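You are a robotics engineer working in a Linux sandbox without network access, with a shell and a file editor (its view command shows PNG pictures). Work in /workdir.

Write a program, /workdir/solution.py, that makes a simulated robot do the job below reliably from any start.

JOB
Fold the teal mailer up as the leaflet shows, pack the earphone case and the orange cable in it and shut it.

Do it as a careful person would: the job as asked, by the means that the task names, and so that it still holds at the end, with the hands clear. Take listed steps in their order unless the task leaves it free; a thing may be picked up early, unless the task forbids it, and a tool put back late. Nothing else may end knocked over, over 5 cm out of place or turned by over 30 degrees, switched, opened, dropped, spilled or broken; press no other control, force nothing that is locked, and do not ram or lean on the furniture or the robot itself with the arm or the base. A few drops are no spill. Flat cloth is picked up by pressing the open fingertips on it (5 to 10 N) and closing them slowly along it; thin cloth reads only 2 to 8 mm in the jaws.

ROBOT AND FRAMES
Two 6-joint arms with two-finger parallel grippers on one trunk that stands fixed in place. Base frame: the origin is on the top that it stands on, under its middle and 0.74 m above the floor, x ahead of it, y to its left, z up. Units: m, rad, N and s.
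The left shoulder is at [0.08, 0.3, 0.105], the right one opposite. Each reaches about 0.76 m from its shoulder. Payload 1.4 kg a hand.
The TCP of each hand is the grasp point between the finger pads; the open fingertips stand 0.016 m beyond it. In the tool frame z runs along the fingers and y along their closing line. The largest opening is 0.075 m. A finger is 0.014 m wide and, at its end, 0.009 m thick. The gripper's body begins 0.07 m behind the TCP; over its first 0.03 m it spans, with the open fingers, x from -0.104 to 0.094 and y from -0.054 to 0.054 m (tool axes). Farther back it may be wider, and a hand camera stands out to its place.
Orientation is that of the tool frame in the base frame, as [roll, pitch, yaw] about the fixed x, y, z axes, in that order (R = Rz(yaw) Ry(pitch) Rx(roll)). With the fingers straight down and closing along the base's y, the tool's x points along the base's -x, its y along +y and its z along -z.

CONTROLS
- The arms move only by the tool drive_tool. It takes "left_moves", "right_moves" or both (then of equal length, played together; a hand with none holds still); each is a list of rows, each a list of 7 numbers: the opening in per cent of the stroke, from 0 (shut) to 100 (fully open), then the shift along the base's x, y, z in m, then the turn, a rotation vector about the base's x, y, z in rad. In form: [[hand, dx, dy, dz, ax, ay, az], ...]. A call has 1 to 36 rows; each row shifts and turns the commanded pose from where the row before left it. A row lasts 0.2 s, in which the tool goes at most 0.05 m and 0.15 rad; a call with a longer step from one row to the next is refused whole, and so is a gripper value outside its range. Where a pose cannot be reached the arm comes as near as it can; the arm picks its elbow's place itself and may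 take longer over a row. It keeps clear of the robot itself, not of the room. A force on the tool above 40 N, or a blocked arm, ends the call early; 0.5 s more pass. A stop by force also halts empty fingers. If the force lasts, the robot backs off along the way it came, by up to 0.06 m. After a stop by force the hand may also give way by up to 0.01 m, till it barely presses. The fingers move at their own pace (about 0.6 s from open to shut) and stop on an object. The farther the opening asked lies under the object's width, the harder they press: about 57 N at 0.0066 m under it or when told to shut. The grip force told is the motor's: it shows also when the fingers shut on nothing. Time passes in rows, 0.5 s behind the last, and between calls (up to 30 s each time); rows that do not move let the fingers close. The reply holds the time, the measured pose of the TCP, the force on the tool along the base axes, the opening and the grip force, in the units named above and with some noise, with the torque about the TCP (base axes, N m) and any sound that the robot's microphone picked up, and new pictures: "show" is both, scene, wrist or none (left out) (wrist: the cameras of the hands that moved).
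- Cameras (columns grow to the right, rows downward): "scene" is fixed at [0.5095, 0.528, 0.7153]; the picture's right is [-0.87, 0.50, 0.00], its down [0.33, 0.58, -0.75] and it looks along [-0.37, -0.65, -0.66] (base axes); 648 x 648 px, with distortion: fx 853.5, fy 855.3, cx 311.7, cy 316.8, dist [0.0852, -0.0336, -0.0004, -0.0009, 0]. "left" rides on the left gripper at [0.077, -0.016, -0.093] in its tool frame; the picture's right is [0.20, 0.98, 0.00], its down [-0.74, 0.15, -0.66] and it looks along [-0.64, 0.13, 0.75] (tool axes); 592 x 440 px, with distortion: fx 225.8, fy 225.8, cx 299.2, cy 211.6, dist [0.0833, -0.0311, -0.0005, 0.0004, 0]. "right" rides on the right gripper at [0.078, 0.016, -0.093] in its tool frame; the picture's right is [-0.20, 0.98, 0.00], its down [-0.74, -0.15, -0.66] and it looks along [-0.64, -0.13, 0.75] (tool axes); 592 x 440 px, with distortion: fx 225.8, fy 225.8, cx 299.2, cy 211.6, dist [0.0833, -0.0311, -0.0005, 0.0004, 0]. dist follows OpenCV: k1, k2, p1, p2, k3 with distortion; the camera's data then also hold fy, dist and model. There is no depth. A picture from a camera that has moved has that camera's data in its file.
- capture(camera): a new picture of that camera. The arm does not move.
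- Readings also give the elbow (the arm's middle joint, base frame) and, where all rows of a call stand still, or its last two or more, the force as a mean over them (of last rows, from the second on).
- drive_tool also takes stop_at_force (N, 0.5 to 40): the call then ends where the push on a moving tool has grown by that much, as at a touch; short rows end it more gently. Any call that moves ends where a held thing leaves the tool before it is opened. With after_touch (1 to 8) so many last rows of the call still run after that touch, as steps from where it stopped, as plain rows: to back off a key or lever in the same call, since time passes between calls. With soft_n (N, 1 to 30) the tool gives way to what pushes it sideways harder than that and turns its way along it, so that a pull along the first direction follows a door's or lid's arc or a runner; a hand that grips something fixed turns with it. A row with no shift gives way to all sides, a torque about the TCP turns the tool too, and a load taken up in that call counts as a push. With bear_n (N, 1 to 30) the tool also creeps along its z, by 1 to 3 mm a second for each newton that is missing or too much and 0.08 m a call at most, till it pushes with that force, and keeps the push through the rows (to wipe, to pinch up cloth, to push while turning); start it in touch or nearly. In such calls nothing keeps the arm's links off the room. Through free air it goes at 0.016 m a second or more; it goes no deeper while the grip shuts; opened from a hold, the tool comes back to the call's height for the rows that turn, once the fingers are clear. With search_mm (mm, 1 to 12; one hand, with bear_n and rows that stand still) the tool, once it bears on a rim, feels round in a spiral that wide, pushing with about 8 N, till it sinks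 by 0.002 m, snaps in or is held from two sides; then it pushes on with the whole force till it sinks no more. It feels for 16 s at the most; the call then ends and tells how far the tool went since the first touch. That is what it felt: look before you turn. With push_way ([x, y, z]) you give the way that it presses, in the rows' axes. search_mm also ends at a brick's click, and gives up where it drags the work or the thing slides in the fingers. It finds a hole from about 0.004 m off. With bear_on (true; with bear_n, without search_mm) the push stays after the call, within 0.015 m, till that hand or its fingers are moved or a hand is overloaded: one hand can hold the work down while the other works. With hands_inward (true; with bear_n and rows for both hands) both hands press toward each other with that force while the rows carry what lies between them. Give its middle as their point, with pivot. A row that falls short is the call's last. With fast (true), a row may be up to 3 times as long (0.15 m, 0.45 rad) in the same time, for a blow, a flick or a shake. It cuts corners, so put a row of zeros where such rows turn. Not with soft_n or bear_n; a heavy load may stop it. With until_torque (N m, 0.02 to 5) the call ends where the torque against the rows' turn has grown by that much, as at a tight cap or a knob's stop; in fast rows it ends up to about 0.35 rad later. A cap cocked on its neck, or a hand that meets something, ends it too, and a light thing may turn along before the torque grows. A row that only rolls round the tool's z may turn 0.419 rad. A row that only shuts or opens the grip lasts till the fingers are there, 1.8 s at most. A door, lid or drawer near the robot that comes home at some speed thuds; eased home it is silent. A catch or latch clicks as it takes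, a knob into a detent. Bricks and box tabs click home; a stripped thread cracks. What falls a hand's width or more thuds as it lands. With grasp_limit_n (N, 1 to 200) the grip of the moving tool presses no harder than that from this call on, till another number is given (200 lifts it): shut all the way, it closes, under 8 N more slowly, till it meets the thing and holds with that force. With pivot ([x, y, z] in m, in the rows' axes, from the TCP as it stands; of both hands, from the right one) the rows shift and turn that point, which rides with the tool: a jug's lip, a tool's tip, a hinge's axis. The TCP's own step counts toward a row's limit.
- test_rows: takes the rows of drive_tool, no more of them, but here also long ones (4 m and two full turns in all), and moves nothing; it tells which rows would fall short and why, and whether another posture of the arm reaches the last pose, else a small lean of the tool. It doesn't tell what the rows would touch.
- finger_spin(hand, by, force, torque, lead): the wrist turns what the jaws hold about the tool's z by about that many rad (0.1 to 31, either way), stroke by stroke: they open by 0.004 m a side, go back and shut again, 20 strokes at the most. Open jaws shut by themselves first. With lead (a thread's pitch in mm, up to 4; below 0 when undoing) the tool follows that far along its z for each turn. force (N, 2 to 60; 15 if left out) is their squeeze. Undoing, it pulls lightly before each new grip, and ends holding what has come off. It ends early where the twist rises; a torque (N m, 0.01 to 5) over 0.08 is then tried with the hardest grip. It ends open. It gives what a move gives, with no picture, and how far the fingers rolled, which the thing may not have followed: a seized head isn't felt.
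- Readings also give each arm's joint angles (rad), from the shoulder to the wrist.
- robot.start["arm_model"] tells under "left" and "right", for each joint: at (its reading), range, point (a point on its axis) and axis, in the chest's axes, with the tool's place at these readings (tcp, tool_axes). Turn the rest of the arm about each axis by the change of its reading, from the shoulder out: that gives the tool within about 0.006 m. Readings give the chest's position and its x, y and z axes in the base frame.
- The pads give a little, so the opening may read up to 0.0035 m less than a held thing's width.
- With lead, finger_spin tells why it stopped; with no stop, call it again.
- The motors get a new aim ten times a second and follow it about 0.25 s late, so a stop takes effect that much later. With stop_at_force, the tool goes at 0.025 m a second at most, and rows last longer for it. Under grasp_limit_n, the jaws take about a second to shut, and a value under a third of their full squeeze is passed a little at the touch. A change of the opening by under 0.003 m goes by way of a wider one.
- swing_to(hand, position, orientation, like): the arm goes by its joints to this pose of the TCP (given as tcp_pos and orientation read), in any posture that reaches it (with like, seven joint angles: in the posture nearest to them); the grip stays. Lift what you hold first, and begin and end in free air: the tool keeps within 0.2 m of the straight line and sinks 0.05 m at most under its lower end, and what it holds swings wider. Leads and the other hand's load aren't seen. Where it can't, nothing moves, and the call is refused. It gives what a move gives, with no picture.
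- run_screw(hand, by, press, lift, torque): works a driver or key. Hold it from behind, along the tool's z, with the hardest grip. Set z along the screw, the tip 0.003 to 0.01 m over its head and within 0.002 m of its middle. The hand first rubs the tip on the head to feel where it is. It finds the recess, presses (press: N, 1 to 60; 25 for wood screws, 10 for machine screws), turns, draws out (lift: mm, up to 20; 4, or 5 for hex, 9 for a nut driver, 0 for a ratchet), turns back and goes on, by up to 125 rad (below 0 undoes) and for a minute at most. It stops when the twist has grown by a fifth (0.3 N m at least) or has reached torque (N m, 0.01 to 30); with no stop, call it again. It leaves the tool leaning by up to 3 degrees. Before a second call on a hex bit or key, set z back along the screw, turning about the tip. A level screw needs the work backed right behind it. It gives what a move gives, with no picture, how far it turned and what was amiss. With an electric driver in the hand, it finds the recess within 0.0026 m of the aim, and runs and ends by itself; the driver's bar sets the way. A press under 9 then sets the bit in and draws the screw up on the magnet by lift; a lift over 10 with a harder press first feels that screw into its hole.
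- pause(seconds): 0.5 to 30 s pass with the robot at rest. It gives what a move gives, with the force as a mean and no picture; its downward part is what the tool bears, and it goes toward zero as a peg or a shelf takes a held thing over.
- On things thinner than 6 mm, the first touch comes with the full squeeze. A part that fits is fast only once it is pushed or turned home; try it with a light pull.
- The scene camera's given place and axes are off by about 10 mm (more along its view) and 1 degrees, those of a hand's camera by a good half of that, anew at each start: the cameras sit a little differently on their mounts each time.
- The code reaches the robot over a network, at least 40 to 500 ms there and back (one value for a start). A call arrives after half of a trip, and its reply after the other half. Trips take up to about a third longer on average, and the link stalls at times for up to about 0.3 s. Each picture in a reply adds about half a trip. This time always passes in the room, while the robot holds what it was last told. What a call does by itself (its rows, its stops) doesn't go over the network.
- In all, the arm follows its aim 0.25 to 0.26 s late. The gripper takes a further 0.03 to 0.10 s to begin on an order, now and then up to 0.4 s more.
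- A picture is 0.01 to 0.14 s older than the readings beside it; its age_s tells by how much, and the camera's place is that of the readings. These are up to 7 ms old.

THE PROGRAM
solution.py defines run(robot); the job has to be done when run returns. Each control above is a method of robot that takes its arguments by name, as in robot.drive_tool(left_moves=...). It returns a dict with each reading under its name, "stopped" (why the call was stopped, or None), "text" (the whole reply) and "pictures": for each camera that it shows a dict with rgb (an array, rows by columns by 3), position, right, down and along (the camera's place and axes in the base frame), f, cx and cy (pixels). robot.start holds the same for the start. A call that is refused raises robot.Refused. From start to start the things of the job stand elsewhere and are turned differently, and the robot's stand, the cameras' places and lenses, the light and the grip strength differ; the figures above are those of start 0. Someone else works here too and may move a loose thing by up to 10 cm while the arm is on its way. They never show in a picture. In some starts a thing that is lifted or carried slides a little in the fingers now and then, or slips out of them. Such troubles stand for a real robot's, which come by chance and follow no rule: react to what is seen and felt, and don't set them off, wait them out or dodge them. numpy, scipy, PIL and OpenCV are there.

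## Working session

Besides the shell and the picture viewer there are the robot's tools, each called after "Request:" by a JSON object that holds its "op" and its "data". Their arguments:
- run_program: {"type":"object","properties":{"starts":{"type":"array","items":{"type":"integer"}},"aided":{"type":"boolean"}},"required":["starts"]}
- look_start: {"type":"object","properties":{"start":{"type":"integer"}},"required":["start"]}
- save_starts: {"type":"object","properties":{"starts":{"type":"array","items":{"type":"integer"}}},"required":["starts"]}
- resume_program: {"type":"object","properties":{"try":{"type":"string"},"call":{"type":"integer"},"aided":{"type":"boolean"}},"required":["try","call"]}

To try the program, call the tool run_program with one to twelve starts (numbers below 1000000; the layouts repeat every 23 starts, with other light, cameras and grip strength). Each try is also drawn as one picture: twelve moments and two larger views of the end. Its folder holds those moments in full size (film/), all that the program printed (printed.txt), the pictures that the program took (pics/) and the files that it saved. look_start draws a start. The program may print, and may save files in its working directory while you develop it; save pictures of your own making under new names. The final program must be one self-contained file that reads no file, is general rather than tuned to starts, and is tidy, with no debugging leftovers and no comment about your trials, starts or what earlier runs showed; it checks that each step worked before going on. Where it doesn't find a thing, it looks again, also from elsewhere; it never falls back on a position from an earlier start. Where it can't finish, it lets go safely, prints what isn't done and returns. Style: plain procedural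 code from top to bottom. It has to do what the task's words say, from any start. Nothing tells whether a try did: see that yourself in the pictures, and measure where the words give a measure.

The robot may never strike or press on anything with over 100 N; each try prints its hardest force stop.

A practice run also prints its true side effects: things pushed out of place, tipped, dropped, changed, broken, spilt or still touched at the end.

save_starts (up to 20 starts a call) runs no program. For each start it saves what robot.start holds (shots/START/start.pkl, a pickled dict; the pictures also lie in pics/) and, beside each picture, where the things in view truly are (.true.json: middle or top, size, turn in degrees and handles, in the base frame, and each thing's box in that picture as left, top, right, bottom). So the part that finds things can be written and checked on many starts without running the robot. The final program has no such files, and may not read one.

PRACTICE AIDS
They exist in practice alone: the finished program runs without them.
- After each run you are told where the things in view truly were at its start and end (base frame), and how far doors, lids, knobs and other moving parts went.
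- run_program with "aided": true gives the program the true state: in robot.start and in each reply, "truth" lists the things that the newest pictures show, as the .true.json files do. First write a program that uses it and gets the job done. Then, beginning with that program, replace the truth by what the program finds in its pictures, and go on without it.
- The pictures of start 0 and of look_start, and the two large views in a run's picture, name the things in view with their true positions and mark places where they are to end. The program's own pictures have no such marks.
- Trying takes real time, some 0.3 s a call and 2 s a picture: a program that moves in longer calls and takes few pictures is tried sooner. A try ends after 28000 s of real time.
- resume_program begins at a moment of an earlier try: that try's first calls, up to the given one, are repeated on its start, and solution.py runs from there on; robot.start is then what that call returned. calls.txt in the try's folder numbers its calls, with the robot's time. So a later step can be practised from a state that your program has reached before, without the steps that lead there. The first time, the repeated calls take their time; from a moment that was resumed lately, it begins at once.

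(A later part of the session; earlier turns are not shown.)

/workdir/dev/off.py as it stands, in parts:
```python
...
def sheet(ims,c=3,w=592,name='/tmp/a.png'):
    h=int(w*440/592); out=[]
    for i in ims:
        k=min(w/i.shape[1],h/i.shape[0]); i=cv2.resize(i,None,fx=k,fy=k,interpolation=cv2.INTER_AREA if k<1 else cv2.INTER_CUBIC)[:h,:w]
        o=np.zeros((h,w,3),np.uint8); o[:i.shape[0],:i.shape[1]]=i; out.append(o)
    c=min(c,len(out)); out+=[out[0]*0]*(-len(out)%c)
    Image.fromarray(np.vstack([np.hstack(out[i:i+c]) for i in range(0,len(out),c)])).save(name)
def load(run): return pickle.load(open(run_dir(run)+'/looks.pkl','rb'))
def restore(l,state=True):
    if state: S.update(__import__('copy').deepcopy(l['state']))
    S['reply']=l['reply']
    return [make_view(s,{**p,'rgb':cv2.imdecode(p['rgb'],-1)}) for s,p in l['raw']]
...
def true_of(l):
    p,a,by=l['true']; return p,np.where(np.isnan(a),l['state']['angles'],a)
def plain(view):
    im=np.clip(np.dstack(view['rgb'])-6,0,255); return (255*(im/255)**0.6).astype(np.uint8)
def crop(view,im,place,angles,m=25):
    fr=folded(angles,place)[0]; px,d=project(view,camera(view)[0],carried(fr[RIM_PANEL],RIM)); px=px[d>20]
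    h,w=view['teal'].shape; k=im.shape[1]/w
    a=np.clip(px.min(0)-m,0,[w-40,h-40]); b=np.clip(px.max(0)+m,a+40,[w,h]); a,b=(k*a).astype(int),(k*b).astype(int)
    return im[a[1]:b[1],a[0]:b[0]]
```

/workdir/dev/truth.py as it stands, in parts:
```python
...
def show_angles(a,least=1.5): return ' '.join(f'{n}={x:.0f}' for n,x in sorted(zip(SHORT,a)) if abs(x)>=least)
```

```bash
cd /workdir; cat dev/shim.py dev/truth.py; cat dev/off.py dev/ev.py dev/ed.py dev/pr.sh dev/pl.sh; ls runs | tail -30
```

```text
# ======== development shim ========
import sys, pickle, copy, base64, traceback, time, zlib
np.set_printoptions(precision=1, suppress=True, linewidth=200)
DEV = dict(n=0, truth=None, looks=[], snaps={}, shift=None, log=[])
def _state(): return copy.deepcopy({k: v for k, v in S.items() if k not in ('robot', 'views', 'reply')})
class Spy:
    def __init__(o, r): o.r = r; o.start = r.start; o.Refused = r.Refused
    def __getattr__(o, name):
        def f(**k):
            out = getattr(o.r, name)(**k); DEV['n'] += 1
            if out.get('truth'): DEV['truth'] = out['truth']
            if out.get('stopped'): print('   STOP', out['stopped'][:110])
            if name != 'test_rows':
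                for l in out['text'].split('\n'):
                    if 'out of reach' in l: print('   REACH', l[:5], l.split('can:')[1][:130])
            if out.get('heard'): print('   HEARD', out['heard'])
            return out
        return f
def _true():
    if not DEV['truth']: return None, np.full(len(KEYS), np.nan), {}
    p, a, by = true_state(DEV['truth'])
    if p is not None and DEV['shift'] is not None:
        p = np.r_[carried(DEV['shift'][0], np.r_[p[:2], 0])[:2], p[2] + DEV['shift'][1]]
    return p, a, by
def _where():
    f = sys._getframe(2)
    return f'{f.f_code.co_name}:{f.f_lineno - f.f_code.co_firstlineno}'
def _I(x): return ','.join(str(int(round(k))) for k in x)
def _report(tag, hands):
    p, a, by = _true(); inv = np.linalg.inv(mailer_frame(S['place'] if p is None else p)); t = ''
    for s in hands:
        tips = fingertips(s); e = inv[:3, :3] @ (tips[:3, 3] - S['goal'][s][0][:3, 3])
        if tag.startswith('insist'): e = inv[:3, :3] @ (tips[:3, 3] - sys._getframe(2).f_locals['step'][s][0][:3, 3])
        t += f" {NAME[s][0]}({_I(carried(inv, tips[:3, 3]))}) e({_I(e)}) w{read_width(s):.0f}"
    m = by.get('teal mailer', {})
    if 'latch' in tag and hands: t += ' t%.0f g%.0f sum%.1f' % (-hands[0] * np.degrees(np.arcsin((inv @ fingertips(hands[0]))[2, 1])), S['reply'][NAME[hands[0]] + '_grasp_force'], sum(a[index(k, hands[0])] for k in ('outer', 'top', 'inner')))
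    print(f"[{DEV['n']}] {tag}{t} |", '' if p is None else _I(p), 'tilt%d' % m['tilt'] if m.get('tilt') else '', _changed(a))
def _changed(a):
    last = DEV.setdefault('shown', np.zeros(len(KEYS))); new = np.abs(a - last) >= 1.5; last[new] = a[new]
    return ' '.join(f'{n}={x:.0f}' for n, x, k in sorted(zip(SHORT, a, new)) if k)
_move, _look, _calibrate, _spot = move, look, calibrate, spot
def move(*steps, **k):
    tag = _where()
    try: _move(*steps, **k)
    finally: _report(tag, [s for s in (1, -1) if any(s in w for w in steps)])
    if tag in PICS:
        take(1, -1, 0); DEV['log'][-1]['tag'] = 'pic ' + tag
def _keep(views): return [{k: (np.clip(np.dstack(x) - 6, 0, 255).astype(np.uint8) if k == 'rgb' else x) for k, x in v.items() if k not in ('teal', 'hidden')} for v in views]
_take = take
def take(*sides):
    wait(0.5); out = []; DEV['raw'] = []
    for s in sides:
        pic = S['robot'].capture(camera=NAME[s])['pictures'][NAME[s]]; out.append(make_view(s, pic))
        DEV['raw'].append((s, {**pic, 'rgb': cv2.imencode('.png', pic['rgb'])[1]}))
    DEV['log'].append(dict(n=DEV['n'], raw=DEV['raw'], reply={k: v for k, v in S['reply'].items() if k not in ('pictures', 'truth')}, state=_state(), true=_true(), tag=_where()))
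    return out
def look(*args, **k):
    tag = _where(); i = len(DEV['log']); t0 = time.process_time()
    out = _look(*args, **k)
    DEV['log'][i].update(look=(args, k), tag=tag)
    p, a, by = _true()
    if p is None: print(f"[{DEV['n']}] LOOK {tag}", _I(S['place']), show_angles(S['angles']), out); return out
    if TRUTH:
        S['place'] = p; S['angles'] = np.where(np.isnan(a), S['angles'], a)
        print(f"[{DEV['n']}] LOOK {tag}", _I(p), show_angles(S['angles']))
    else:
        print(f"[{DEV['n']}] LOOK {tag}", _I(p), show_angles(a), '|| off', S['place'] - p, show_angles(S['angles'] - a, 4), out, '%.1fs' % (time.process_time() - t0))
    return out
def calibrate(*a):
    try: _calibrate(*a)
    finally:
        DEV['shift'] = None; p = _true()[0]
        if p is not None: DEV['shift'] = (mailer_frame(S['place']) @ np.linalg.inv(mailer_frame(p)), S['place'][2] - p[2])
        print('CAL', S['place'], p, 'edge', S.get('edge'), S['errors'][1][:6], S['errors'][-1][:6], S['errors'][0][6:])
def spot(thing, views):
    out = _spot(thing, views); t = _true()[2].get(thing)
    print('   SPOT', thing, out, t and (_I(carried(DEV['shift'][0], np.array(t['centre']) * 1000)), round(t['yaw'] + DEV['shift'][1])))
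    return out
def run(robot):
    spy = Spy(robot); DEV['truth'] = robot.start.get('truth'); first = done = 0
    if RESUME:
        blobs = pickle.loads(zlib.decompress(base64.b64decode(RESUME)))
        name, st, n, shift, _ = min(blobs, key=lambda b: abs(b[4] - robot.start['t']) + np.abs(b[1]['joints0'] - np.array(robot.start.get('left_joint angles'))).sum())
        S['clicks'] = 0; S.update(st); S.update(robot=spy, reply=robot.start, views=[]); DEV.update(n=n, shift=shift); first = [x[0] for x in STAGES].index(name)
    else: begin(spy)
    try:
        for name, stage in STAGES[first:]:
            if name in SKIP: continue
            DEV['snaps'][name] = (name, _state() | {'joints0': np.array(S['reply']['left_joint angles'])}, DEV['n'], DEV['shift'], S['reply']['t'])
            if done: break
            print('==', name, DEV['n'])
            stage()
            done = name == LAST
    except Exception: print('FAILED', traceback.format_exc()[-300:])
    pickle.dump(DEV['log'], open('looks.pkl', 'wb')); pickle.dump(DEV['snaps'], open('snaps.pkl', 'wb'))
    print(' ' * 3000)

TRUE_KEYS={'front wall':('front',0),'back wall':('back',0),'lid':('lid',0),'tuck flap':('tuck',0)}
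for _a,_s in (('right',1),('left',-1)):
    TRUE_KEYS.update({f'{_a} front ear':('front ear',_s),f'{_a} back ear':('back ear',_s),f'{_a} outer wall':('outer',_s),f'{_a} wall top':('top',_s),f'{_a} inner wall':('inner',_s),f'{_a} lid wing':('wing',_s)})
SHORT=[{'bottom':'_','front':'F','back':'B','lid':'L','tuck':'T','front ear':'EF','back ear':'EB','outer':'O','top':'C','inner':'I','wing':'W'}[n]+{0:'',1:'l',-1:'r'}[s] for n,s in KEYS]
def true_state(things):
    things=things['things'] if isinstance(things,dict) else things
    by={t['name']:t for t in things}; m=by.get('teal mailer'); ang=np.full(len(KEYS),np.nan); ang[0]=0
    part={TRUE_KEYS[n[12:]]:t for n,t in by.items() if n[12:] in TRUE_KEYS}
    for k,t in part.items(): ang[KEYS.index(k)]=t['now']
    if not m: return None,ang,by
    for w,sg in (('front',1),('back',-1)):
        for s in (1,-1):
            if (w,0) not in part and (w+' ear',s) in part:
                a=turn(Z,90-m['yaw'])@part[w+' ear',s]['axis']; a=a*np.sign(a[2]+1e-9); x=np.degrees(np.arctan2(a[2],a[0]*sg)); ang[index(w)]=0 if a[2]==0 else x-180*(x>150)
    return np.array([m['centre'][0]*1000,m['centre'][1]*1000,(m['yaw']-90.+180)%360-180]),ang,by
def show_angles(a,least=1.5): return ' '.join(f'{n}={x:.0f}' for n,x in sorted(zip(SHORT,a)) if abs(x)>=least)
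"""offline helpers for the new program"""
import sys,pickle,glob,json,time,os,numpy as np,cv2
from PIL import Image
np.set_printoptions(precision=1,suppress=True,linewidth=200)
exec(''.join(open(f).read() for f in sorted(glob.glob('/workdir/src/[a-y]_*.py'))))
exec(open('/workdir/dev/truth.py').read())
class Bot: pass
def run_dir(r): return sorted(glob.glob(f'/workdir/runs/{r}*'))[-1]
def start_from(st):
    b=Bot(); b.start=st; begin(b); forget_errors(); S['angles']=np.zeros(len(KEYS))
def draw(view,place=None,angles=None,scale=1):
    im=np.clip(np.dstack(view['rgb'])-6,0,255); im=(255*(im/255)**0.7); im[view['hidden']>0]=im[view['hidden']>0]*0.7+[50,0,50]
    im=cv2.resize(im.astype(np.uint8),None,fx=scale,fy=scale,interpolation=cv2.INTER_CUBIC)
    if place is not False:
        fr=folded(S['angles'] if angles is None else angles,S['place'] if place is None else place)[0]
        r=visible_rim(view,camera(view)[0],fr)
        for p,f in zip(r[2],r[5]): cv2.circle(im,tuple(np.round((p+.5)*scale-.5).astype(int)),1,(255,255,0) if f else (255,0,0),-1)
    return im
def sheet(ims,c=3,w=592,name='/tmp/a.png'):
    h=int(w*440/592); out=[]
    for i in ims:
        k=min(w/i.shape[1],h/i.shape[0]); i=cv2.resize(i,None,fx=k,fy=k,interpolation=cv2.INTER_AREA if k<1 else cv2.INTER_CUBIC)[:h,:w]
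        o=np.zeros((h,w,3),np.uint8); o[:i.shape[0],:i.shape[1]]=i; out.append(o)
    c=min(c,len(out)); out+=[out[0]*0]*(-len(out)%c)
    Image.fromarray(np.vstack([np.hstack(out[i:i+c]) for i in range(0,len(out),c)])).save(name)
def load(run): return pickle.load(open(run_dir(run)+'/looks.pkl','rb'))
def restore(l,state=True):
    if state: S.update(__import__('copy').deepcopy(l['state']))
    S['reply']=l['reply']
    return [make_view(s,{**p,'rgb':cv2.imdecode(p['rgb'],-1)}) for s,p in l['raw']]
def rectify(view,T,u,v,k=6,z=3):
    g=np.moveaxis(np.mgrid[u[0]:u[1]:1/k,v[0]:v[1]:1/k],0,-1); P=carried(T,np.dstack([g,np.full(g.shape[:2],z)]))
    px=project(view,camera(view)[0],P)[0]
    return (255*(np.clip(np.dstack([pick(c,px) for c in view['rgb']])-6,0,255)/255)**0.6).astype(np.uint8)
def true_of(l):
    p,a,by=l['true']; return p,np.where(np.isnan(a),l['state']['angles'],a)
def plain(view):
    im=np.clip(np.dstack(view['rgb'])-6,0,255); return (255*(im/255)**0.6).astype(np.uint8)
def crop(view,im,place,angles,m=25):
    fr=folded(angles,place)[0]; px,d=project(view,camera(view)[0],carried(fr[RIM_PANEL],RIM)); px=px[d>20]
    h,w=view['teal'].shape; k=im.shape[1]/w
    a=np.clip(px.min(0)-m,0,[w-40,h-40]); b=np.clip(px.max(0)+m,a+40,[w,h]); a,b=(k*a).astype(int),(k*b).astype(int)
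    return im[a[1]:b[1],a[0]:b[0]]
"""ev.py runs(comma) [tagfilter] : score look() on logged looks"""
import os; os.environ['OMP_NUM_THREADS']=os.environ['OPENBLAS_NUM_THREADS']='1'
exec(open('/workdir/dev/off.py').read()); cv2.setNumThreads(1)
import multiprocessing as mp
def one(r):
    out=[]
    for i,l in enumerate(pickle.load(open(r+'/looks.pkl','rb'))):
        if 'look' not in l or l['true'][0] is None or (len(sys.argv)>2 and not any(t in l['tag'] for t in sys.argv[2].split(','))): continue
        v=restore(l); k=dict(l['look'][1]); t0=time.process_time(); p0=S['place']
        try: res=judge(v,k.pop('side',0),k)
        except Trouble as e: res=(0,0)
        p,a,by=l['true']; a=np.where((a>175)&(np.arange(len(a))<3),a-180,a); e=turn(Z,-p[2])[:2,:2]@(S['place']-p)[:2]
        out.append((l['tag'],r.split('/')[-1].replace('_start','/'),i,np.r_[e,S['place'][2]-p[2]],S['angles']-a,res,time.process_time()-t0,np.hypot(*(p0-p)[:2]),by['teal mailer'].get('tilt',0)))
    return out
runs=sum((sorted(glob.glob(f'/workdir/runs/{x}*')) for x in sys.argv[1].split(',')),[])
with mp.Pool(2) as P: R=sum(P.map(one,runs,1),[])
pickle.dump(R,open('/tmp/ev.pkl','wb'))
for tag in dict.fromkeys(x[0] for x in R):
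    g=[x for x in R if x[0]==tag]; E=np.array([x[3] for x in g]); Q=np.array([x[5] for x in g])
    print(f"{tag:16s} n{len(g)} med{np.median(np.abs(E),0)} max{np.abs(E).max(0)} cover {Q[:,0].min():.2f}/{np.median(Q[:,0]):.2f} edge {Q[:,1].min():.2f}/{np.median(Q[:,1]):.2f} {np.mean([x[6] for x in g]):.1f}s")
    for x in g:
        if np.abs(x[3][:2]).max()>3 or abs(x[3][2])>2 or np.nanmax(np.abs(x[4]))>float(os.environ.get('A',15)): print('     ',x[1],x[2],x[3],show_angles(x[4],8),'| %.2f %.2f prior %.0f'%(*x[5],x[7]),'tilt%d'%x[8] if x[8] else '')
"""exec me; then f('d'); rep(a,b); saved at once"""
import glob
def f(x):
    global P,T
    P=x if '/' in x else glob.glob(f'/workdir/src/{x}_*.py')[0]; T=open(P).read()
def rep(a,b,n=1):
    global T
    assert T.count(a)>=1,('missing',a)
    assert n is None or T.count(a)==n,('count',T.count(a),a)
    T=T.replace(a,b); open(P,'w').write(T)
def between(a,b,new):
    global T
    i=T.index(a); j=T.index(b,i+1) if b else len(T); T=T[:i]+new+T[j:]; open(P,'w').write(T)
#!/bin/bash
# pr.sh run [from] [to]
d=$(ls -d /workdir/runs/${1}* | sort -V | tail -1); echo $d
grep -v '^ *$' $d/printed.txt | awk "/== ${2}/{p=1} /== ${3:-XX}/{p=0} p" | sed 's/latch_side/la/; s/stopped in row//; s/; the commanded.*//' | cut -c1-${W:-170}
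#!/bin/bash
/workdir/dev/pr.sh "$@" | sed -E 's/ (C[lr]|E[BF][lr]|I[lr]|O[lr])=[0-9]+//g'
074_start9
075_start16
075_start4
075_start9
076_start12
076_start16
076_start20
076_start3
076_start4
076_start9
077_start16
077_start20
077_start3
077_start9
078_start1
078_start12
078_start15
078_start16
078_start20
078_start3
078_start7
078_start9
079_start3
080_start3
081_start3
082_start3
083_start3
084_start3
085_start3
086_start3
```

```bash
cd /workdir; A=15 python3 dev/ev.py 075,076,077,078 2>&1 | cut -c1-190
```

```text
raise_back:32    n20 med[0.5 0.4 0.2] max[1.3 1.2 0.6] cover 0.92/0.94 edge 0.95/0.96 0.6s
raise_front:19   n3 med[0.9 0.2 0.2] max[0.9 0.2 0.4] cover 0.90/0.90 edge 0.93/0.94 0.5s
set_back:20      n20 med[0.4 0.3 0.3] max[1.2 0.8 0.9] cover 0.86/0.89 edge 0.89/0.92 0.5s
fold_ears:7      n6 med[0.5 0.2 0.2] max[1.1 1.  0.6] cover 0.88/0.93 edge 0.90/0.94 0.6s
nudge_back:13    n3 med[0.1 0.5 0.4] max[0.8 1.2 0.5] cover 0.90/0.92 edge 0.94/0.95 0.5s
raise_side:15    n39 med[0.6 0.5 0.4] max[2.6 2.8 1. ] cover 0.78/0.90 edge 0.67/0.88 0.2s
      076/9 21 [1.3 0.5 0. ] EBr=-26 Ir=-19 Or=-27 | 0.78 0.87 prior 14 tilt1
      077/9 23 [2.6 2.8 0.2] EFl=-34 Il=-22 Ol=-18 | 0.85 0.67 prior 11 tilt4
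raise_side:20    n39 med[1.  0.6 0.2] max[1.9 3.8 1.3] cover 0.83/0.90 edge 0.71/0.88 0.6s
      076/9 22 [0.1 0.7 0.2] EBr=24 | 0.91 0.87 prior 25 
      077/3 24 [ 1.4 -3.8  1.1] EBl=12 | 0.84 0.71 prior 5 tilt1
      077/9 24 [0.7 1.3 0.2] Cr=9 EFl=16 Ir=-14 | 0.83 0.74 prior 24 tilt1
raise_side:27    n39 med[0.4 0.4 0.3] max[1.7 1.7 0.9] cover 0.74/0.89 edge 0.54/0.88 0.6s
      075/9 24 [-0.3  0.  -0.1] Wr=-59 | 0.86 0.74 prior 3 
      076/12 18 [-0.4 -0.   0.3] Wr=-48 | 0.82 0.93 prior 4 
      076/16 23 [-0.4 -1.   0.1] EBl=17 | 0.86 0.76 prior 5 
      076/3 18 [ 0.2 -0.3 -0.2] Wr=-47 | 0.79 0.84 prior 5 
      076/3 23 [-0.3  0.9  0.7] Cl=-8 Cr=24 Ir=11 | 0.88 0.70 prior 9 tilt2
      076/4 18 [0.9 0.6 0.1] Wr=-52 | 0.83 0.87 prior 4 
      076/9 23 [-0.2  1.7 -0.2] Cl=9 Cr=19 Il=-10 Ir=25 | 0.80 0.54 prior 8 
      077/3 25 [-0.7 -0.5 -0.1] Wr=-66 | 0.74 0.74 prior 7 
      077/9 25 [ 0.5 -0.2 -0. ] Cl=12 Cr=10 Il=29 Ir=-11 Ol=30 | 0.80 0.54 prior 2 
latch_side:24    n6 med[0.6 1.  0.3] max[1.2 1.5 0.6] cover 0.83/0.87 edge 0.75/0.80 0.7s
      075/16 20 [-0.3 -0.8  0.3] Cl=54 Il=23 | 0.87 0.80 prior 11 
      075/4 20 [0.4 0.1 0.3] Cl=49 Il=32 Ol=43 | 0.87 0.82 prior 17 
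      075/4 25 [ 0.6  1.5 -0.2] Cr=27 Ir=31 Or=45 | 0.87 0.75 prior 9 
      075/9 25 [ 0.7  1.2 -0.5] Cr=17 Ir=-10 Wr=12 | 0.89 0.80 prior 9 
latch_side:27    n38 med[0.7 0.7 0.3] max[1.8 2.  1. ] cover 0.77/0.88 edge 0.67/0.85 0.5s
      075/16 21 [-0.3 -0.6  0.3] Cl=59 Il=17 | 0.88 0.82 prior 0 
      075/4 21 [0.5 0.2 0.3] Cl=69 EBl=-8 EFl=-8 Il=25 | 0.89 0.83 prior 0 
      075/4 26 [ 0.9  0.7 -0.2] Cr=54 Ir=22 | 0.87 0.74 prior 1 
      075/9 26 [ 0.5  0.9 -0.5] Cr=8 Ir=-19 | 0.89 0.81 prior 0 
      076/12 20 [0.6 0.2 0. ] Cr=51 EFr=-13 Ir=36 | 0.88 0.85 prior 0 
      076/12 25 [-0.3  2.   1. ] Cl=28 Il=55 | 0.88 0.76 prior 4 tilt1
      076/16 20 [-0.5 -1.   0.6] Cr=32 EFr=-14 Ir=36 | 0.86 0.85 prior 0 
      076/16 25 [ 0.3 -1.3  0. ] Cl=10 Il=56 | 0.87 0.79 prior 4 
      076/20 20 [ 0.7  1.  -0.6] Cr=-19 | 0.89 0.93 prior 0 
      076/20 25 [ 0.   1.4 -0. ] Cl=39 EFl=-8 Il=42 | 0.90 0.89 prior 0 
      076/3 20 [-0.5 -1.4 -0.2] Cr=29 Ir=55 Wr=11 | 0.87 0.76 prior 3 
      076/3 25 [0.7 1.1 0.2] Cl=12 Il=39 | 0.84 0.89 prior 1 tilt1
      076/4 20 [ 1.3  0.1 -0. ] Cr=49 Ir=39 | 0.90 0.89 prior 2 
      076/4 25 [1.6 0.7 0.2] Il=53 | 0.88 0.80 prior 4 
      076/9 20 [ 0.9  0.5 -0.6] Cr=39 Ir=49 | 0.89 0.75 prior 2 
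      076/9 25 [1.2 1.8 0. ] Cl=30 Il=54 | 0.91 0.76 prior 3 
      077/16 22 [ 0.4 -0.2 -0.2] Cl=-19 | 0.87 0.91 prior 0 
      077/16 29 [ 0.2 -0.1 -0.4] Cr=26 Ir=49 | 0.86 0.76 prior 0 
      077/3 22 [ 0.5 -0.8  0.9] Cl=-20 | 0.86 0.91 prior 0 
      077/3 29 [ 0.7 -1.2  1. ] Cr=60 EBr=-9 EFr=-9 Ir=15 | 0.79 0.67 prior 22 
      077/9 22 [1.8 0.8 0.7] Cl=13 Il=33 | 0.89 0.84 prior 1 
      077/9 29 [1.6 1.  0.2] Cr=24 Ir=54 | 0.87 0.71 prior 1 
      078/12 19 [ 0.8 -0.  -0.5] Cl=12 EFl=21 Il=-12 | 0.80 0.87 prior 24 
      078/12 24 [ 0.5 -0.6 -0.1] Cr=20 Ir=36 Or=18 | 0.88 0.90 prior 20 
centre:5         n19 med[0.8 0.8 0.4] max[1.8 1.8 0.6] cover 0.82/0.86 edge 0.79/0.85 0.2s
raise_front:20   n17 med[0.3 0.3 0.3] max[1.  1.  0.8] cover 0.87/0.90 edge 0.91/0.93 0.5s
fold_ears:9      n34 med[0.4 0.4 0.3] max[1.  1.3 0.9] cover 0.83/0.89 edge 0.85/0.93 0.5s
      076/16 14 [0.4 0.  0.1] EBl=123 | 0.83 0.87 prior 4 
      076/3 14 [-0.4 -0.   0.5] EBl=122 | 0.86 0.87 prior 3 
      078/12 14 [-0.1  0.3 -0.7] EFl=25 EFr=-11 | 0.84 0.85 prior 10 
latch_side:23    n18 med[0.9 1.  0.2] max[1.7 3.4 1.1] cover 0.80/0.86 edge 0.50/0.80 0.7s
      076/12 19 [0.9 0.3 0.1] Cr=22 Ir=42 Or=36 Wr=19 | 0.88 0.89 prior 10 
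      076/12 24 [-0.5  1.   0.2] Il=63 | 0.86 0.74 prior 19 tilt1
      076/16 19 [-1.  -0.6  0.5] Cr=20 EFr=-9 Ir=39 Or=45 | 0.86 0.80 prior 15 
      076/16 24 [-0.6 -1.   0.2] Il=59 | 0.84 0.79 prior 17 
      076/20 24 [-0.3  1.3  0.2] Cl=29 Il=53 Ol=41 | 0.92 0.82 prior 19 
      076/3 19 [ 0.1  0.1 -0.1] Ir=60 | 0.85 0.85 prior 16 
      076/3 24 [0.  2.2 0. ] Cl=11 Il=49 Ol=18 | 0.80 0.84 prior 12 tilt1
      076/4 19 [1.3 0.5 0.5] Cr=12 Ir=40 Or=44 Wr=15 | 0.88 0.86 prior 3 
      076/4 24 [1.2 1.4 0.1] Cl=25 Il=63 | 0.86 0.79 prior 21 tilt1
      076/9 19 [ 1.5  1.9 -0.4] Cr=35 Ir=55 Or=13 | 0.85 0.78 prior 14 
      076/9 24 [ 1.   2.6 -0.4] Cl=20 Il=65 Ol=21 Or=33 | 0.84 0.50 prior 10 
      077/16 28 [-0.8 -0.3  0. ] Cr=27 Ir=58 Or=26 | 0.86 0.77 prior 15 
      077/3 28 [ 1.4 -3.4  0.3] Cr=17 Ir=55 Wr=17 | 0.82 0.77 prior 15 
      077/9 21 [ 1.7 -0.1  0.2] Cl=26 EFl=-10 Il=59 Ol=13 | 0.89 0.81 prior 11 
      077/9 28 [1.6 1.8 0.7] Cr=28 EFl=17 Ir=61 Or=17 | 0.88 0.72 prior 12 
latch_side:30    n14 med[0.8 0.5 0.4] max[1.9 1.2 0.6] cover 0.83/0.89 edge 0.77/0.89 0.4s
      078/12 25 [ 0.3 -0.2 -0.3] Cr=51 EFr=-9 Ir=26 | 0.89 0.77 prior 1 
      078/16 20 [ 0.1 -0.9  0.6] Il=-15 | 0.88 0.90 prior 0 
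pack:17          n2 med[0.7 1.2 0.4] max[1.  1.4 0.7] cover 0.80/0.83 edge 0.86/0.88 0.2s
```

```bash
cd /workdir; cat > /tmp/v.py <<'E'
exec(open('/workdir/dev/off.py').read())
ims=[]
for r,i in (('076_start12',19),('076_start3',19),('078_start12',24),('078_start3',19)):
    l=load(r)[i]; v=restore(l); p,a=true_of(l); print(l['tag'],l['look'],show_angles(a))
    for w in v: ims.append(crop(w,plain(w),p,a))
sheet(ims,3,480)
E
python3 /tmp/v.py
```

```text
latch_side:23 ((), {'side': -1, 'outer': 90, 'top': 82, 'inner': 98, 'back_ear': 90, 'front_ear': 90}) B=84 Cr=54 EBl=-35 EBr=-76 EFl=97 EFr=87 F=84 Ir=54 Or=52 Wr=46
latch_side:23 ((), {'side': -1, 'outer': 90, 'top': 82, 'inner': 98, 'back_ear': 90, 'front_ear': 90}) B=84 Cr=67 EBl=-32 EBr=-78 EFl=95 EFr=89 F=88 Ir=36 Or=65 Wr=65
latch_side:27 ((), {'side': -1, 'outer': 90, 'top': 82, 'inner': 98, 'back_ear': 90, 'front_ear': 90}) B=82 Cl=28 Cr=49 EBl=96 EBr=89 EFl=52 EFr=86 F=81 Ir=64 Ol=2 Or=52 Wr=16
latch_side:27 ((), {'side': 1, 'outer': 90, 'top': 82, 'inner': 98, 'back_ear': 90, 'front_ear': 90}) B=83 Cl=75 EBl=90 EBr=101 EFl=90 EFr=97 F=83 Il=104 Ol=90 Wr=14
```

View /tmp/a.png

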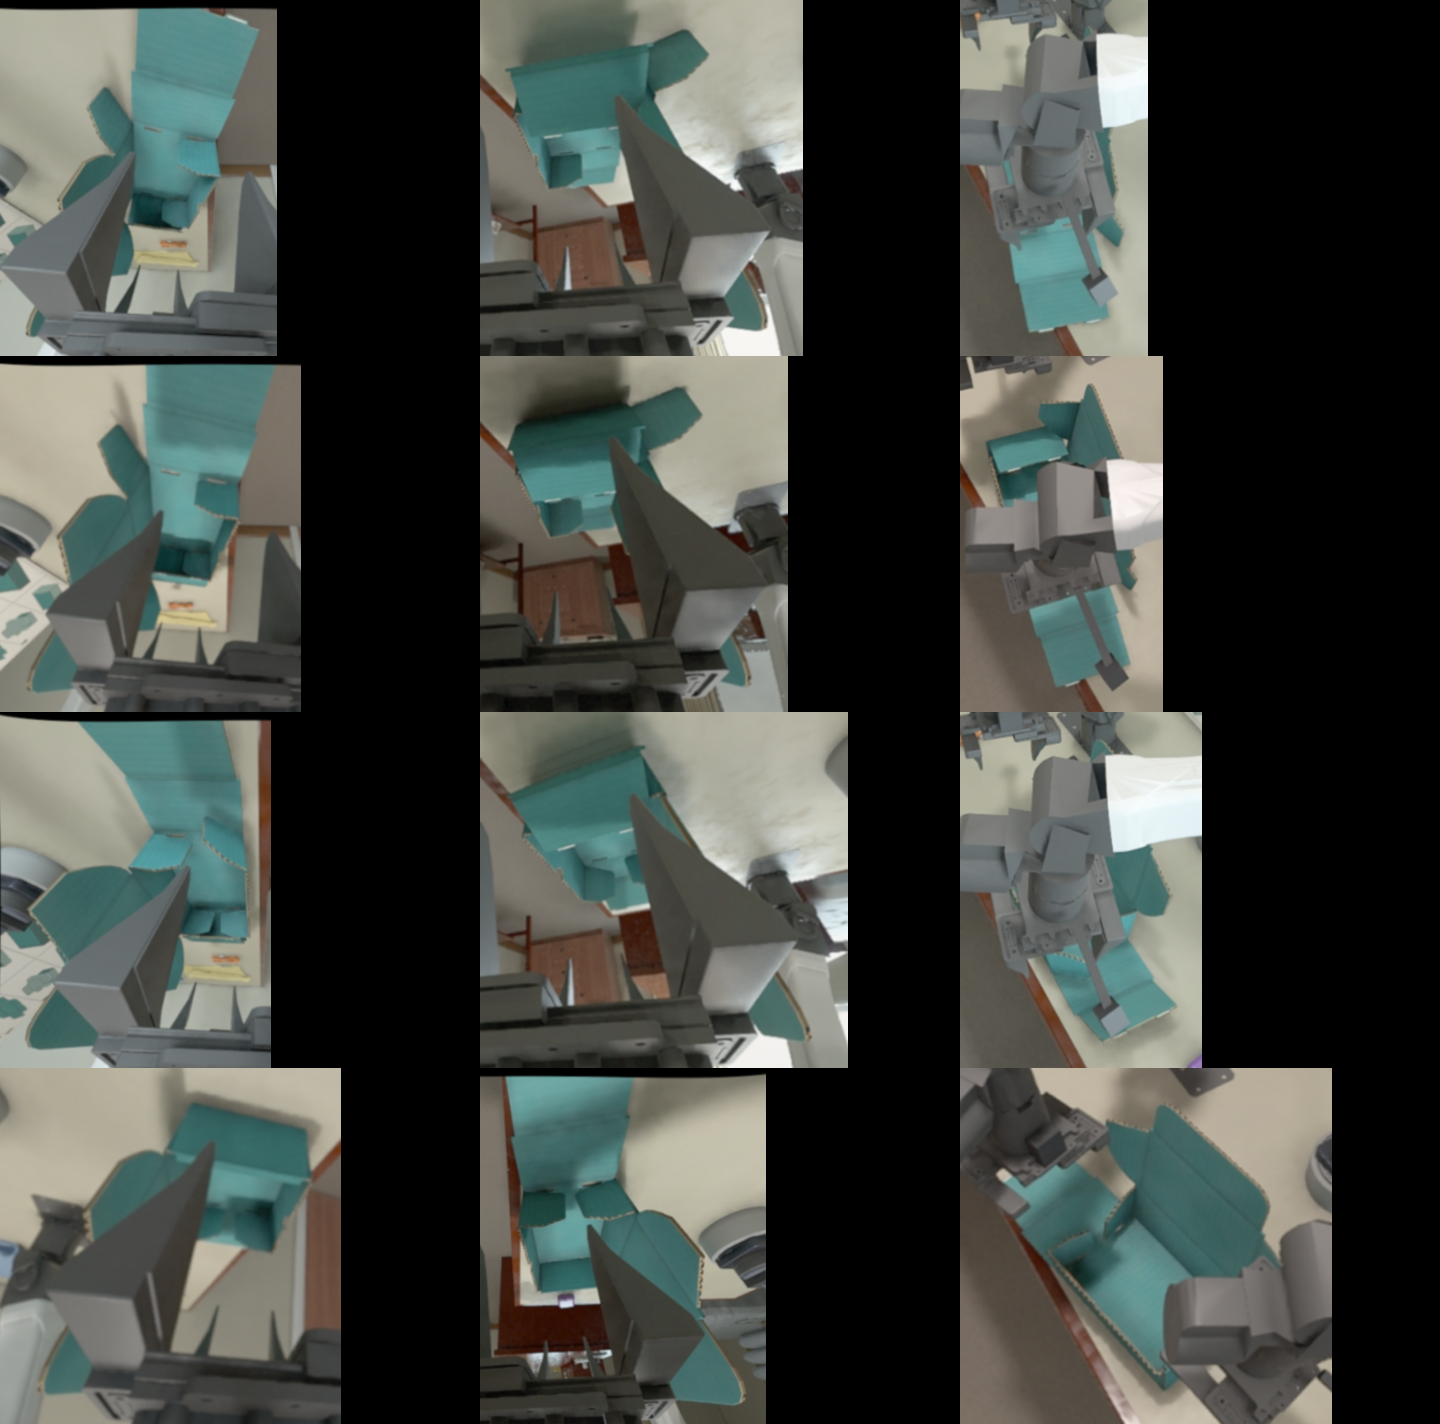

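```bash
cd /workdir; for r in 078_start3 078_start9 078_start16 078_start20 078_start12 077_start3; do echo $r; grep -v '^ *$' runs/$r/printed.txt | awk '/== latch/{p=1} /== (sideR|centre)/{p=0} p' | grep -E "HEARD|LOOK|:2[5-9]|==" | cut -c1-150; done; cat > /tmp/v.py <<'E'
exec(open('/workdir/dev/off.py').read())
ims=[]
for r,i in (('078_start12',14),('078_start3',14),('078_start9',15),('076_start16',14)):
    l=load(r)[i]; v=restore(l); p,a=true_of(l); print(l['tag'],l['look'],show_angles(a))
    for w in v[:2]:
        ims.append(crop(w,plain(w),p,a))
        bh=cv2.morphologyEx(w['teal'],cv2.MORPH_BLACKHAT,np.ones((7,7)))
        ims.append(crop(w,np.dstack([np.uint8(np.clip(bh*500,0,255))]*3),p,a))
sheet(ims,4,400)
E
python3 /tmp/v.py
```

```text
078_start3
== latchL 162
[182] latch_side:26 l(27,183,127) e(2,0,2) w75 g0 sum268.8 | 283,2,10  
[186] LOOK latch_side:27 283,2,10 B=83 Cl=75 EBl=90 EBr=101 EFl=90 EFr=97 F=83 Il=104 Ol=90 Wr=14
   HEARD click, click
[187] latch_side:28 l(6,86,65) e(6,-1,-1) w0 g43 sum268.8 | 283,2,10  Cl=80 Il=99
[188] latch_side:29 l(22,166,126) e(2,1,1) w75 g0 sum268.8 | 283,2,10  
[192] LOOK latch_side:30 283,2,10 B=83 Cl=80 EBl=90 EBr=101 EFl=90 EFr=97 F=83 Il=99 Ol=90 Wr=14
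== latchR 214
[234] latch_side:26 r(25,-183,124) e(-3,2,-1) w75 g0 sum268.7 | 281,5,-12  
[238] LOOK latch_side:27 281,5,-12 B=83 Cl=80 Cr=73 EBl=90 EBr=90 EFl=90 EFr=90 F=83 Il=99 Ir=106 Ol=90 Or=90 Wr=14
   HEARD click, click
[239] latch_side:28 r(1,-85,62) e(1,1,-4) w0 g43 sum268.9 | 281,4,-12  Cr=80 Ir=99
[240] latch_side:29 r(18,-163,123) e(-1,1,-2) w75 g0 sum268.9 | 281,4,-12  
[244] LOOK latch_side:30 281,4,-12 B=83 Cl=80 Cr=80 EBl=90 EBr=90 EFl=90 EFr=90 F=83 Il=99 Ir=99 Ol=90 Or=90 Wr=14
078_start9
== latchL 164
[184] latch_side:26 l(32,183,126) e(-1,0,1) w74 g0 sum268.8 | 284,-2,14  
[188] LOOK latch_side:27 284,-2,14 B=83 Cl=75 EBl=90 EBr=99 EFl=90 EFr=94 F=83 Il=104 Ol=90 Wr=9
   HEARD click, click
[189] latch_side:28 l(5,87,63) e(5,0,-3) w0 g39 sum268.8 | 284,-2,14  Cl=80 Il=99
[190] latch_side:29 l(18,165,126) e(-2,0,1) w75 g0 sum268.8 | 284,-2,14  
[194] LOOK latch_side:30 284,-2,14 B=83 Cl=80 EBl=90 EBr=99 EFl=90 EFr=94 F=83 Il=99 Ol=90 Wr=9
== latchR 216
[236] latch_side:26 r(24,-183,124) e(0,1,-1) w75 g0 sum268.9 | 283,0,-9  
[240] LOOK latch_side:27 283,0,-9 B=83 Cl=81 Cr=75 EBl=90 EBr=90 EFl=90 EFr=90 F=83 Il=99 Ir=104 Ol=90 Or=90 Wr=9
   HEARD click, click
[241] latch_side:28 r(4,-86,62) e(4,1,-4) w0 g37 sum268.8 | 283,0,-9  Cr=80 Ir=99
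[242] latch_side:29 r(19,-164,123) e(-1,1,-2) w75 g0 sum268.8 | 283,0,-9  
[246] LOOK latch_side:30 283,0,-9 B=83 Cl=81 Cr=80 EBl=90 EBr=90 EFl=90 EFr=90 F=83 Il=99 Ir=99 Ol=90 Or=90 Wr=9
078_start16
== latchL 164
[182] latch_side:26 l(22,184,126) e(-1,0,1) w75 g0 sum269.1 | 285,1,9  
[186] LOOK latch_side:27 285,1,9 B=82 Cl=70 EBl=90 EBr=95 EFl=90 EFr=93 F=82 Il=108 Ol=90 Wr=12
[187] latch_side:28 l(5,86,65) e(5,-1,-1) w0 g44 sum269.2 | 285,1,9  Cl=76 Il=104
[188] latch_side:29 l(21,164,126) e(1,-1,1) w75 g0 sum269.2 | 285,1,9  
[192] LOOK latch_side:30 285,1,9 B=83 Cl=76 EBl=90 EBr=95 EFl=90 EFr=93 F=83 Il=104 Ol=90 Wr=12
== latchR 214
[234] latch_side:26 r(19,-186,126) e(2,0,1) w75 g0 sum268.8 | 285,5,-8  
[238] LOOK latch_side:27 285,5,-8 B=83 Cl=77 Cr=73 EBl=90 EBr=90 EFl=90 EFr=90 F=83 Il=102 Ir=106 Ol=90 Or=90 Wr=12
   HEARD click, click
[239] latch_side:28 r(4,-86,64) e(4,1,-2) w0 g38 sum268.9 | 285,5,-8  Cr=80 Ir=99
[240] latch_side:29 r(22,-164,124) e(2,1,-1) w74 g0 sum268.9 | 285,5,-8  
[244] LOOK latch_side:30 285,5,-8 B=83 Cl=77 Cr=80 EBl=90 EBr=90 EFl=90 EFr=90 F=83 Il=102 Ir=99 Ol=90 Or=90 Wr=12
078_start20
== latchL 163
   HEARD click, click
[171] latch_side:26 l(23,188,125) e(1,-1,0) w75 g0 sum268.8 | 301,-5,13  
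[175] LOOK latch_side:27 301,-5,13 B=88 Cl=80 EBl=90 EBr=98 EFl=90 EFr=94 F=84 Il=99 Ol=90 Wr=9
[176] latch_side:28 l(2,87,64) e(2,0,-2) w0 g39 sum270.2 | 301,-5,13  Cl=89 Il=91
[177] latch_side:29 l(21,165,122) e(1,0,-3) w75 g0 sum268.9 | 301,-5,13  
[181] LOOK latch_side:30 301,-5,13 B=88 Cl=89 EBl=90 EBr=98 EFl=90 EFr=94 F=84 Il=91 Ol=90 Wr=9
== latchR 203
   HEARD click, click
[214] latch_side:26 r(23,-189,124) e(-1,-2,-1) w75 g0 sum268.8 | 294,2,-13  
[218] LOOK latch_side:27 294,2,-13 B=88 Cl=88 Cr=80 EBl=90 EBr=98 EFl=90 EFr=90 F=86 Il=91 Ir=99 Ol=90 Or=90 Wr=9
[219] latch_side:28 r(4,-87,62) e(4,0,-4) w0 g33 sum270.0 | 294,2,-13  Cr=88 Ir=92
[220] latch_side:29 r(20,-167,125) e(0,-2,0) w75 g0 sum268.9 | 294,2,-13  
[224] LOOK latch_side:30 294,2,-13 B=88 Cl=88 Cr=88 EBl=90 EBr=98 EFl=90 EFr=90 F=86 Il=91 Ir=92 Ol=90 Or=90 Wr=9
078_start12
== latchL 169
[189] latch_side:26 l(33,181,124) e(1,3,-1) w75 g0 sum29.2 | 283,3,11  
[193] LOOK latch_side:27 283,3,11 B=85 Cl=29 EBl=96 EBr=101 EFl=63 EFr=94 F=72 Wr=16
[194] latch_side:28 l(28,88,37) e(28,1,-29) w0 g37 sum29.2 | 283,3,11  EFl=52 F=68
[195] latch_side:29 l(22,167,124) e(2,2,-1) w75 g0 sum29.2 | 283,3,11  F=72
[199] LOOK latch_side:30 283,3,11 B=85 Cl=29 EBl=96 EBr=101 EFl=52 EFr=94 F=72 Wr=16
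== latchR 221
[241] latch_side:26 r(2,-175,124) e(0,2,-1) w75 g0 sum165.2 | 282,-8,-1  Or=52
[245] LOOK latch_side:27 282,-8,-1 B=82 Cl=28 Cr=49 EBl=96 EBr=89 EFl=52 EFr=86 F=81 Ir=64 Ol=2 Or=52 Wr=16
[246] latch_side:28 r(3,-81,66) e(3,6,0) w0 g43 sum171.0 | 282,-8,-1  Cr=45 EFr=92 Ir=72 Or=54
[247] latch_side:29 r(22,-162,125) e(2,2,0) w75 g0 sum163.6 | 282,-9,-1  EBr=94 EFr=95 Ir=67 Or=52
[251] LOOK latch_side:30 282,-9,-1 B=82 Cl=28 Cr=45 EBl=96 EBr=94 EFl=52 EFr=95 F=81 Ir=67 Ol=2 Or=52 Wr=16
077_start3
== latchL 162
   HEARD click, click
[182] LOOK latch_side:23 293,7,12 B=88 Cl=81 EBl=101 EBr=101 EFl=90 EFr=95 F=85 Il=98 Ol=90 Wr=14
[184] latch_side:25 l(3,85,62) e(3,-2,-4) w0 g29 sum270.6 | 293,7,12  Cl=94 Il=86
[185] latch_side:26 l(18,163,125) e(-2,-2,0) w75 g0 sum268.8 | 293,7,12  
[189] LOOK latch_side:27 293,7,12 B=88 Cl=93 EBl=101 EBr=101 EFl=90 EFr=95 F=85 Il=86 Ol=90 Wr=14
== latchR 211
[234] LOOK latch_side:23 294,2,-20 B=85 Cl=93 Cr=52 EBl=90 EBr=89 EFl=89 EFr=87 F=85 Il=86 Ir=64 Ol=90 Or=51 Wr=61
[236] latch_side:25 r(2,-81,61) e(2,6,-5) w0 g41 sum175.7 | 294,2,-20  Cr=44 EBr=97 EFr=99 Ir=75 Or=57
[237] latch_side:26 r(35,-140,126) e(-2,-1,1) w75 g0 sum164.9 | 292,-20,-29  Cr=48 EFr=96 Ir=66 Or=51 Wr=58
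[241] LOOK latch_side:27 292,-20,-29 B=85 Cl=93 Cr=48 EBl=90 EBr=98 EFl=90 EFr=96 F=85 Il=86 Ir=66 Ol=90 Or=51 Wr=58
fold_ears:9 ((), {'side': 1, 'back': 85, 'back_ear': 92, 'front_ear': 92}) B=80 EBl=103 EBr=-30 EFl=63 EFr=-6 F=86 Wr=16
fold_ears:9 ((), {'side': 1, 'back': 85, 'back_ear': 92, 'front_ear': 92}) B=78 EBl=97 EBr=-29 EFl=93 EFr=-19 F=85 Wr=14
fold_ears:9 ((), {'side': -1, 'back': 85, 'back_ear': 92, 'front_ear': 92}) B=92 EBl=93 EBr=100 EFl=93 EFr=95 F=85 Wr=9
fold_ears:9 ((), {'side': 1, 'back': 85, 'back_ear': 92, 'front_ear': 92}) B=89 EBl=-35 EBr=-35 EFl=100 EFr=-18 F=85 Wr=11
```

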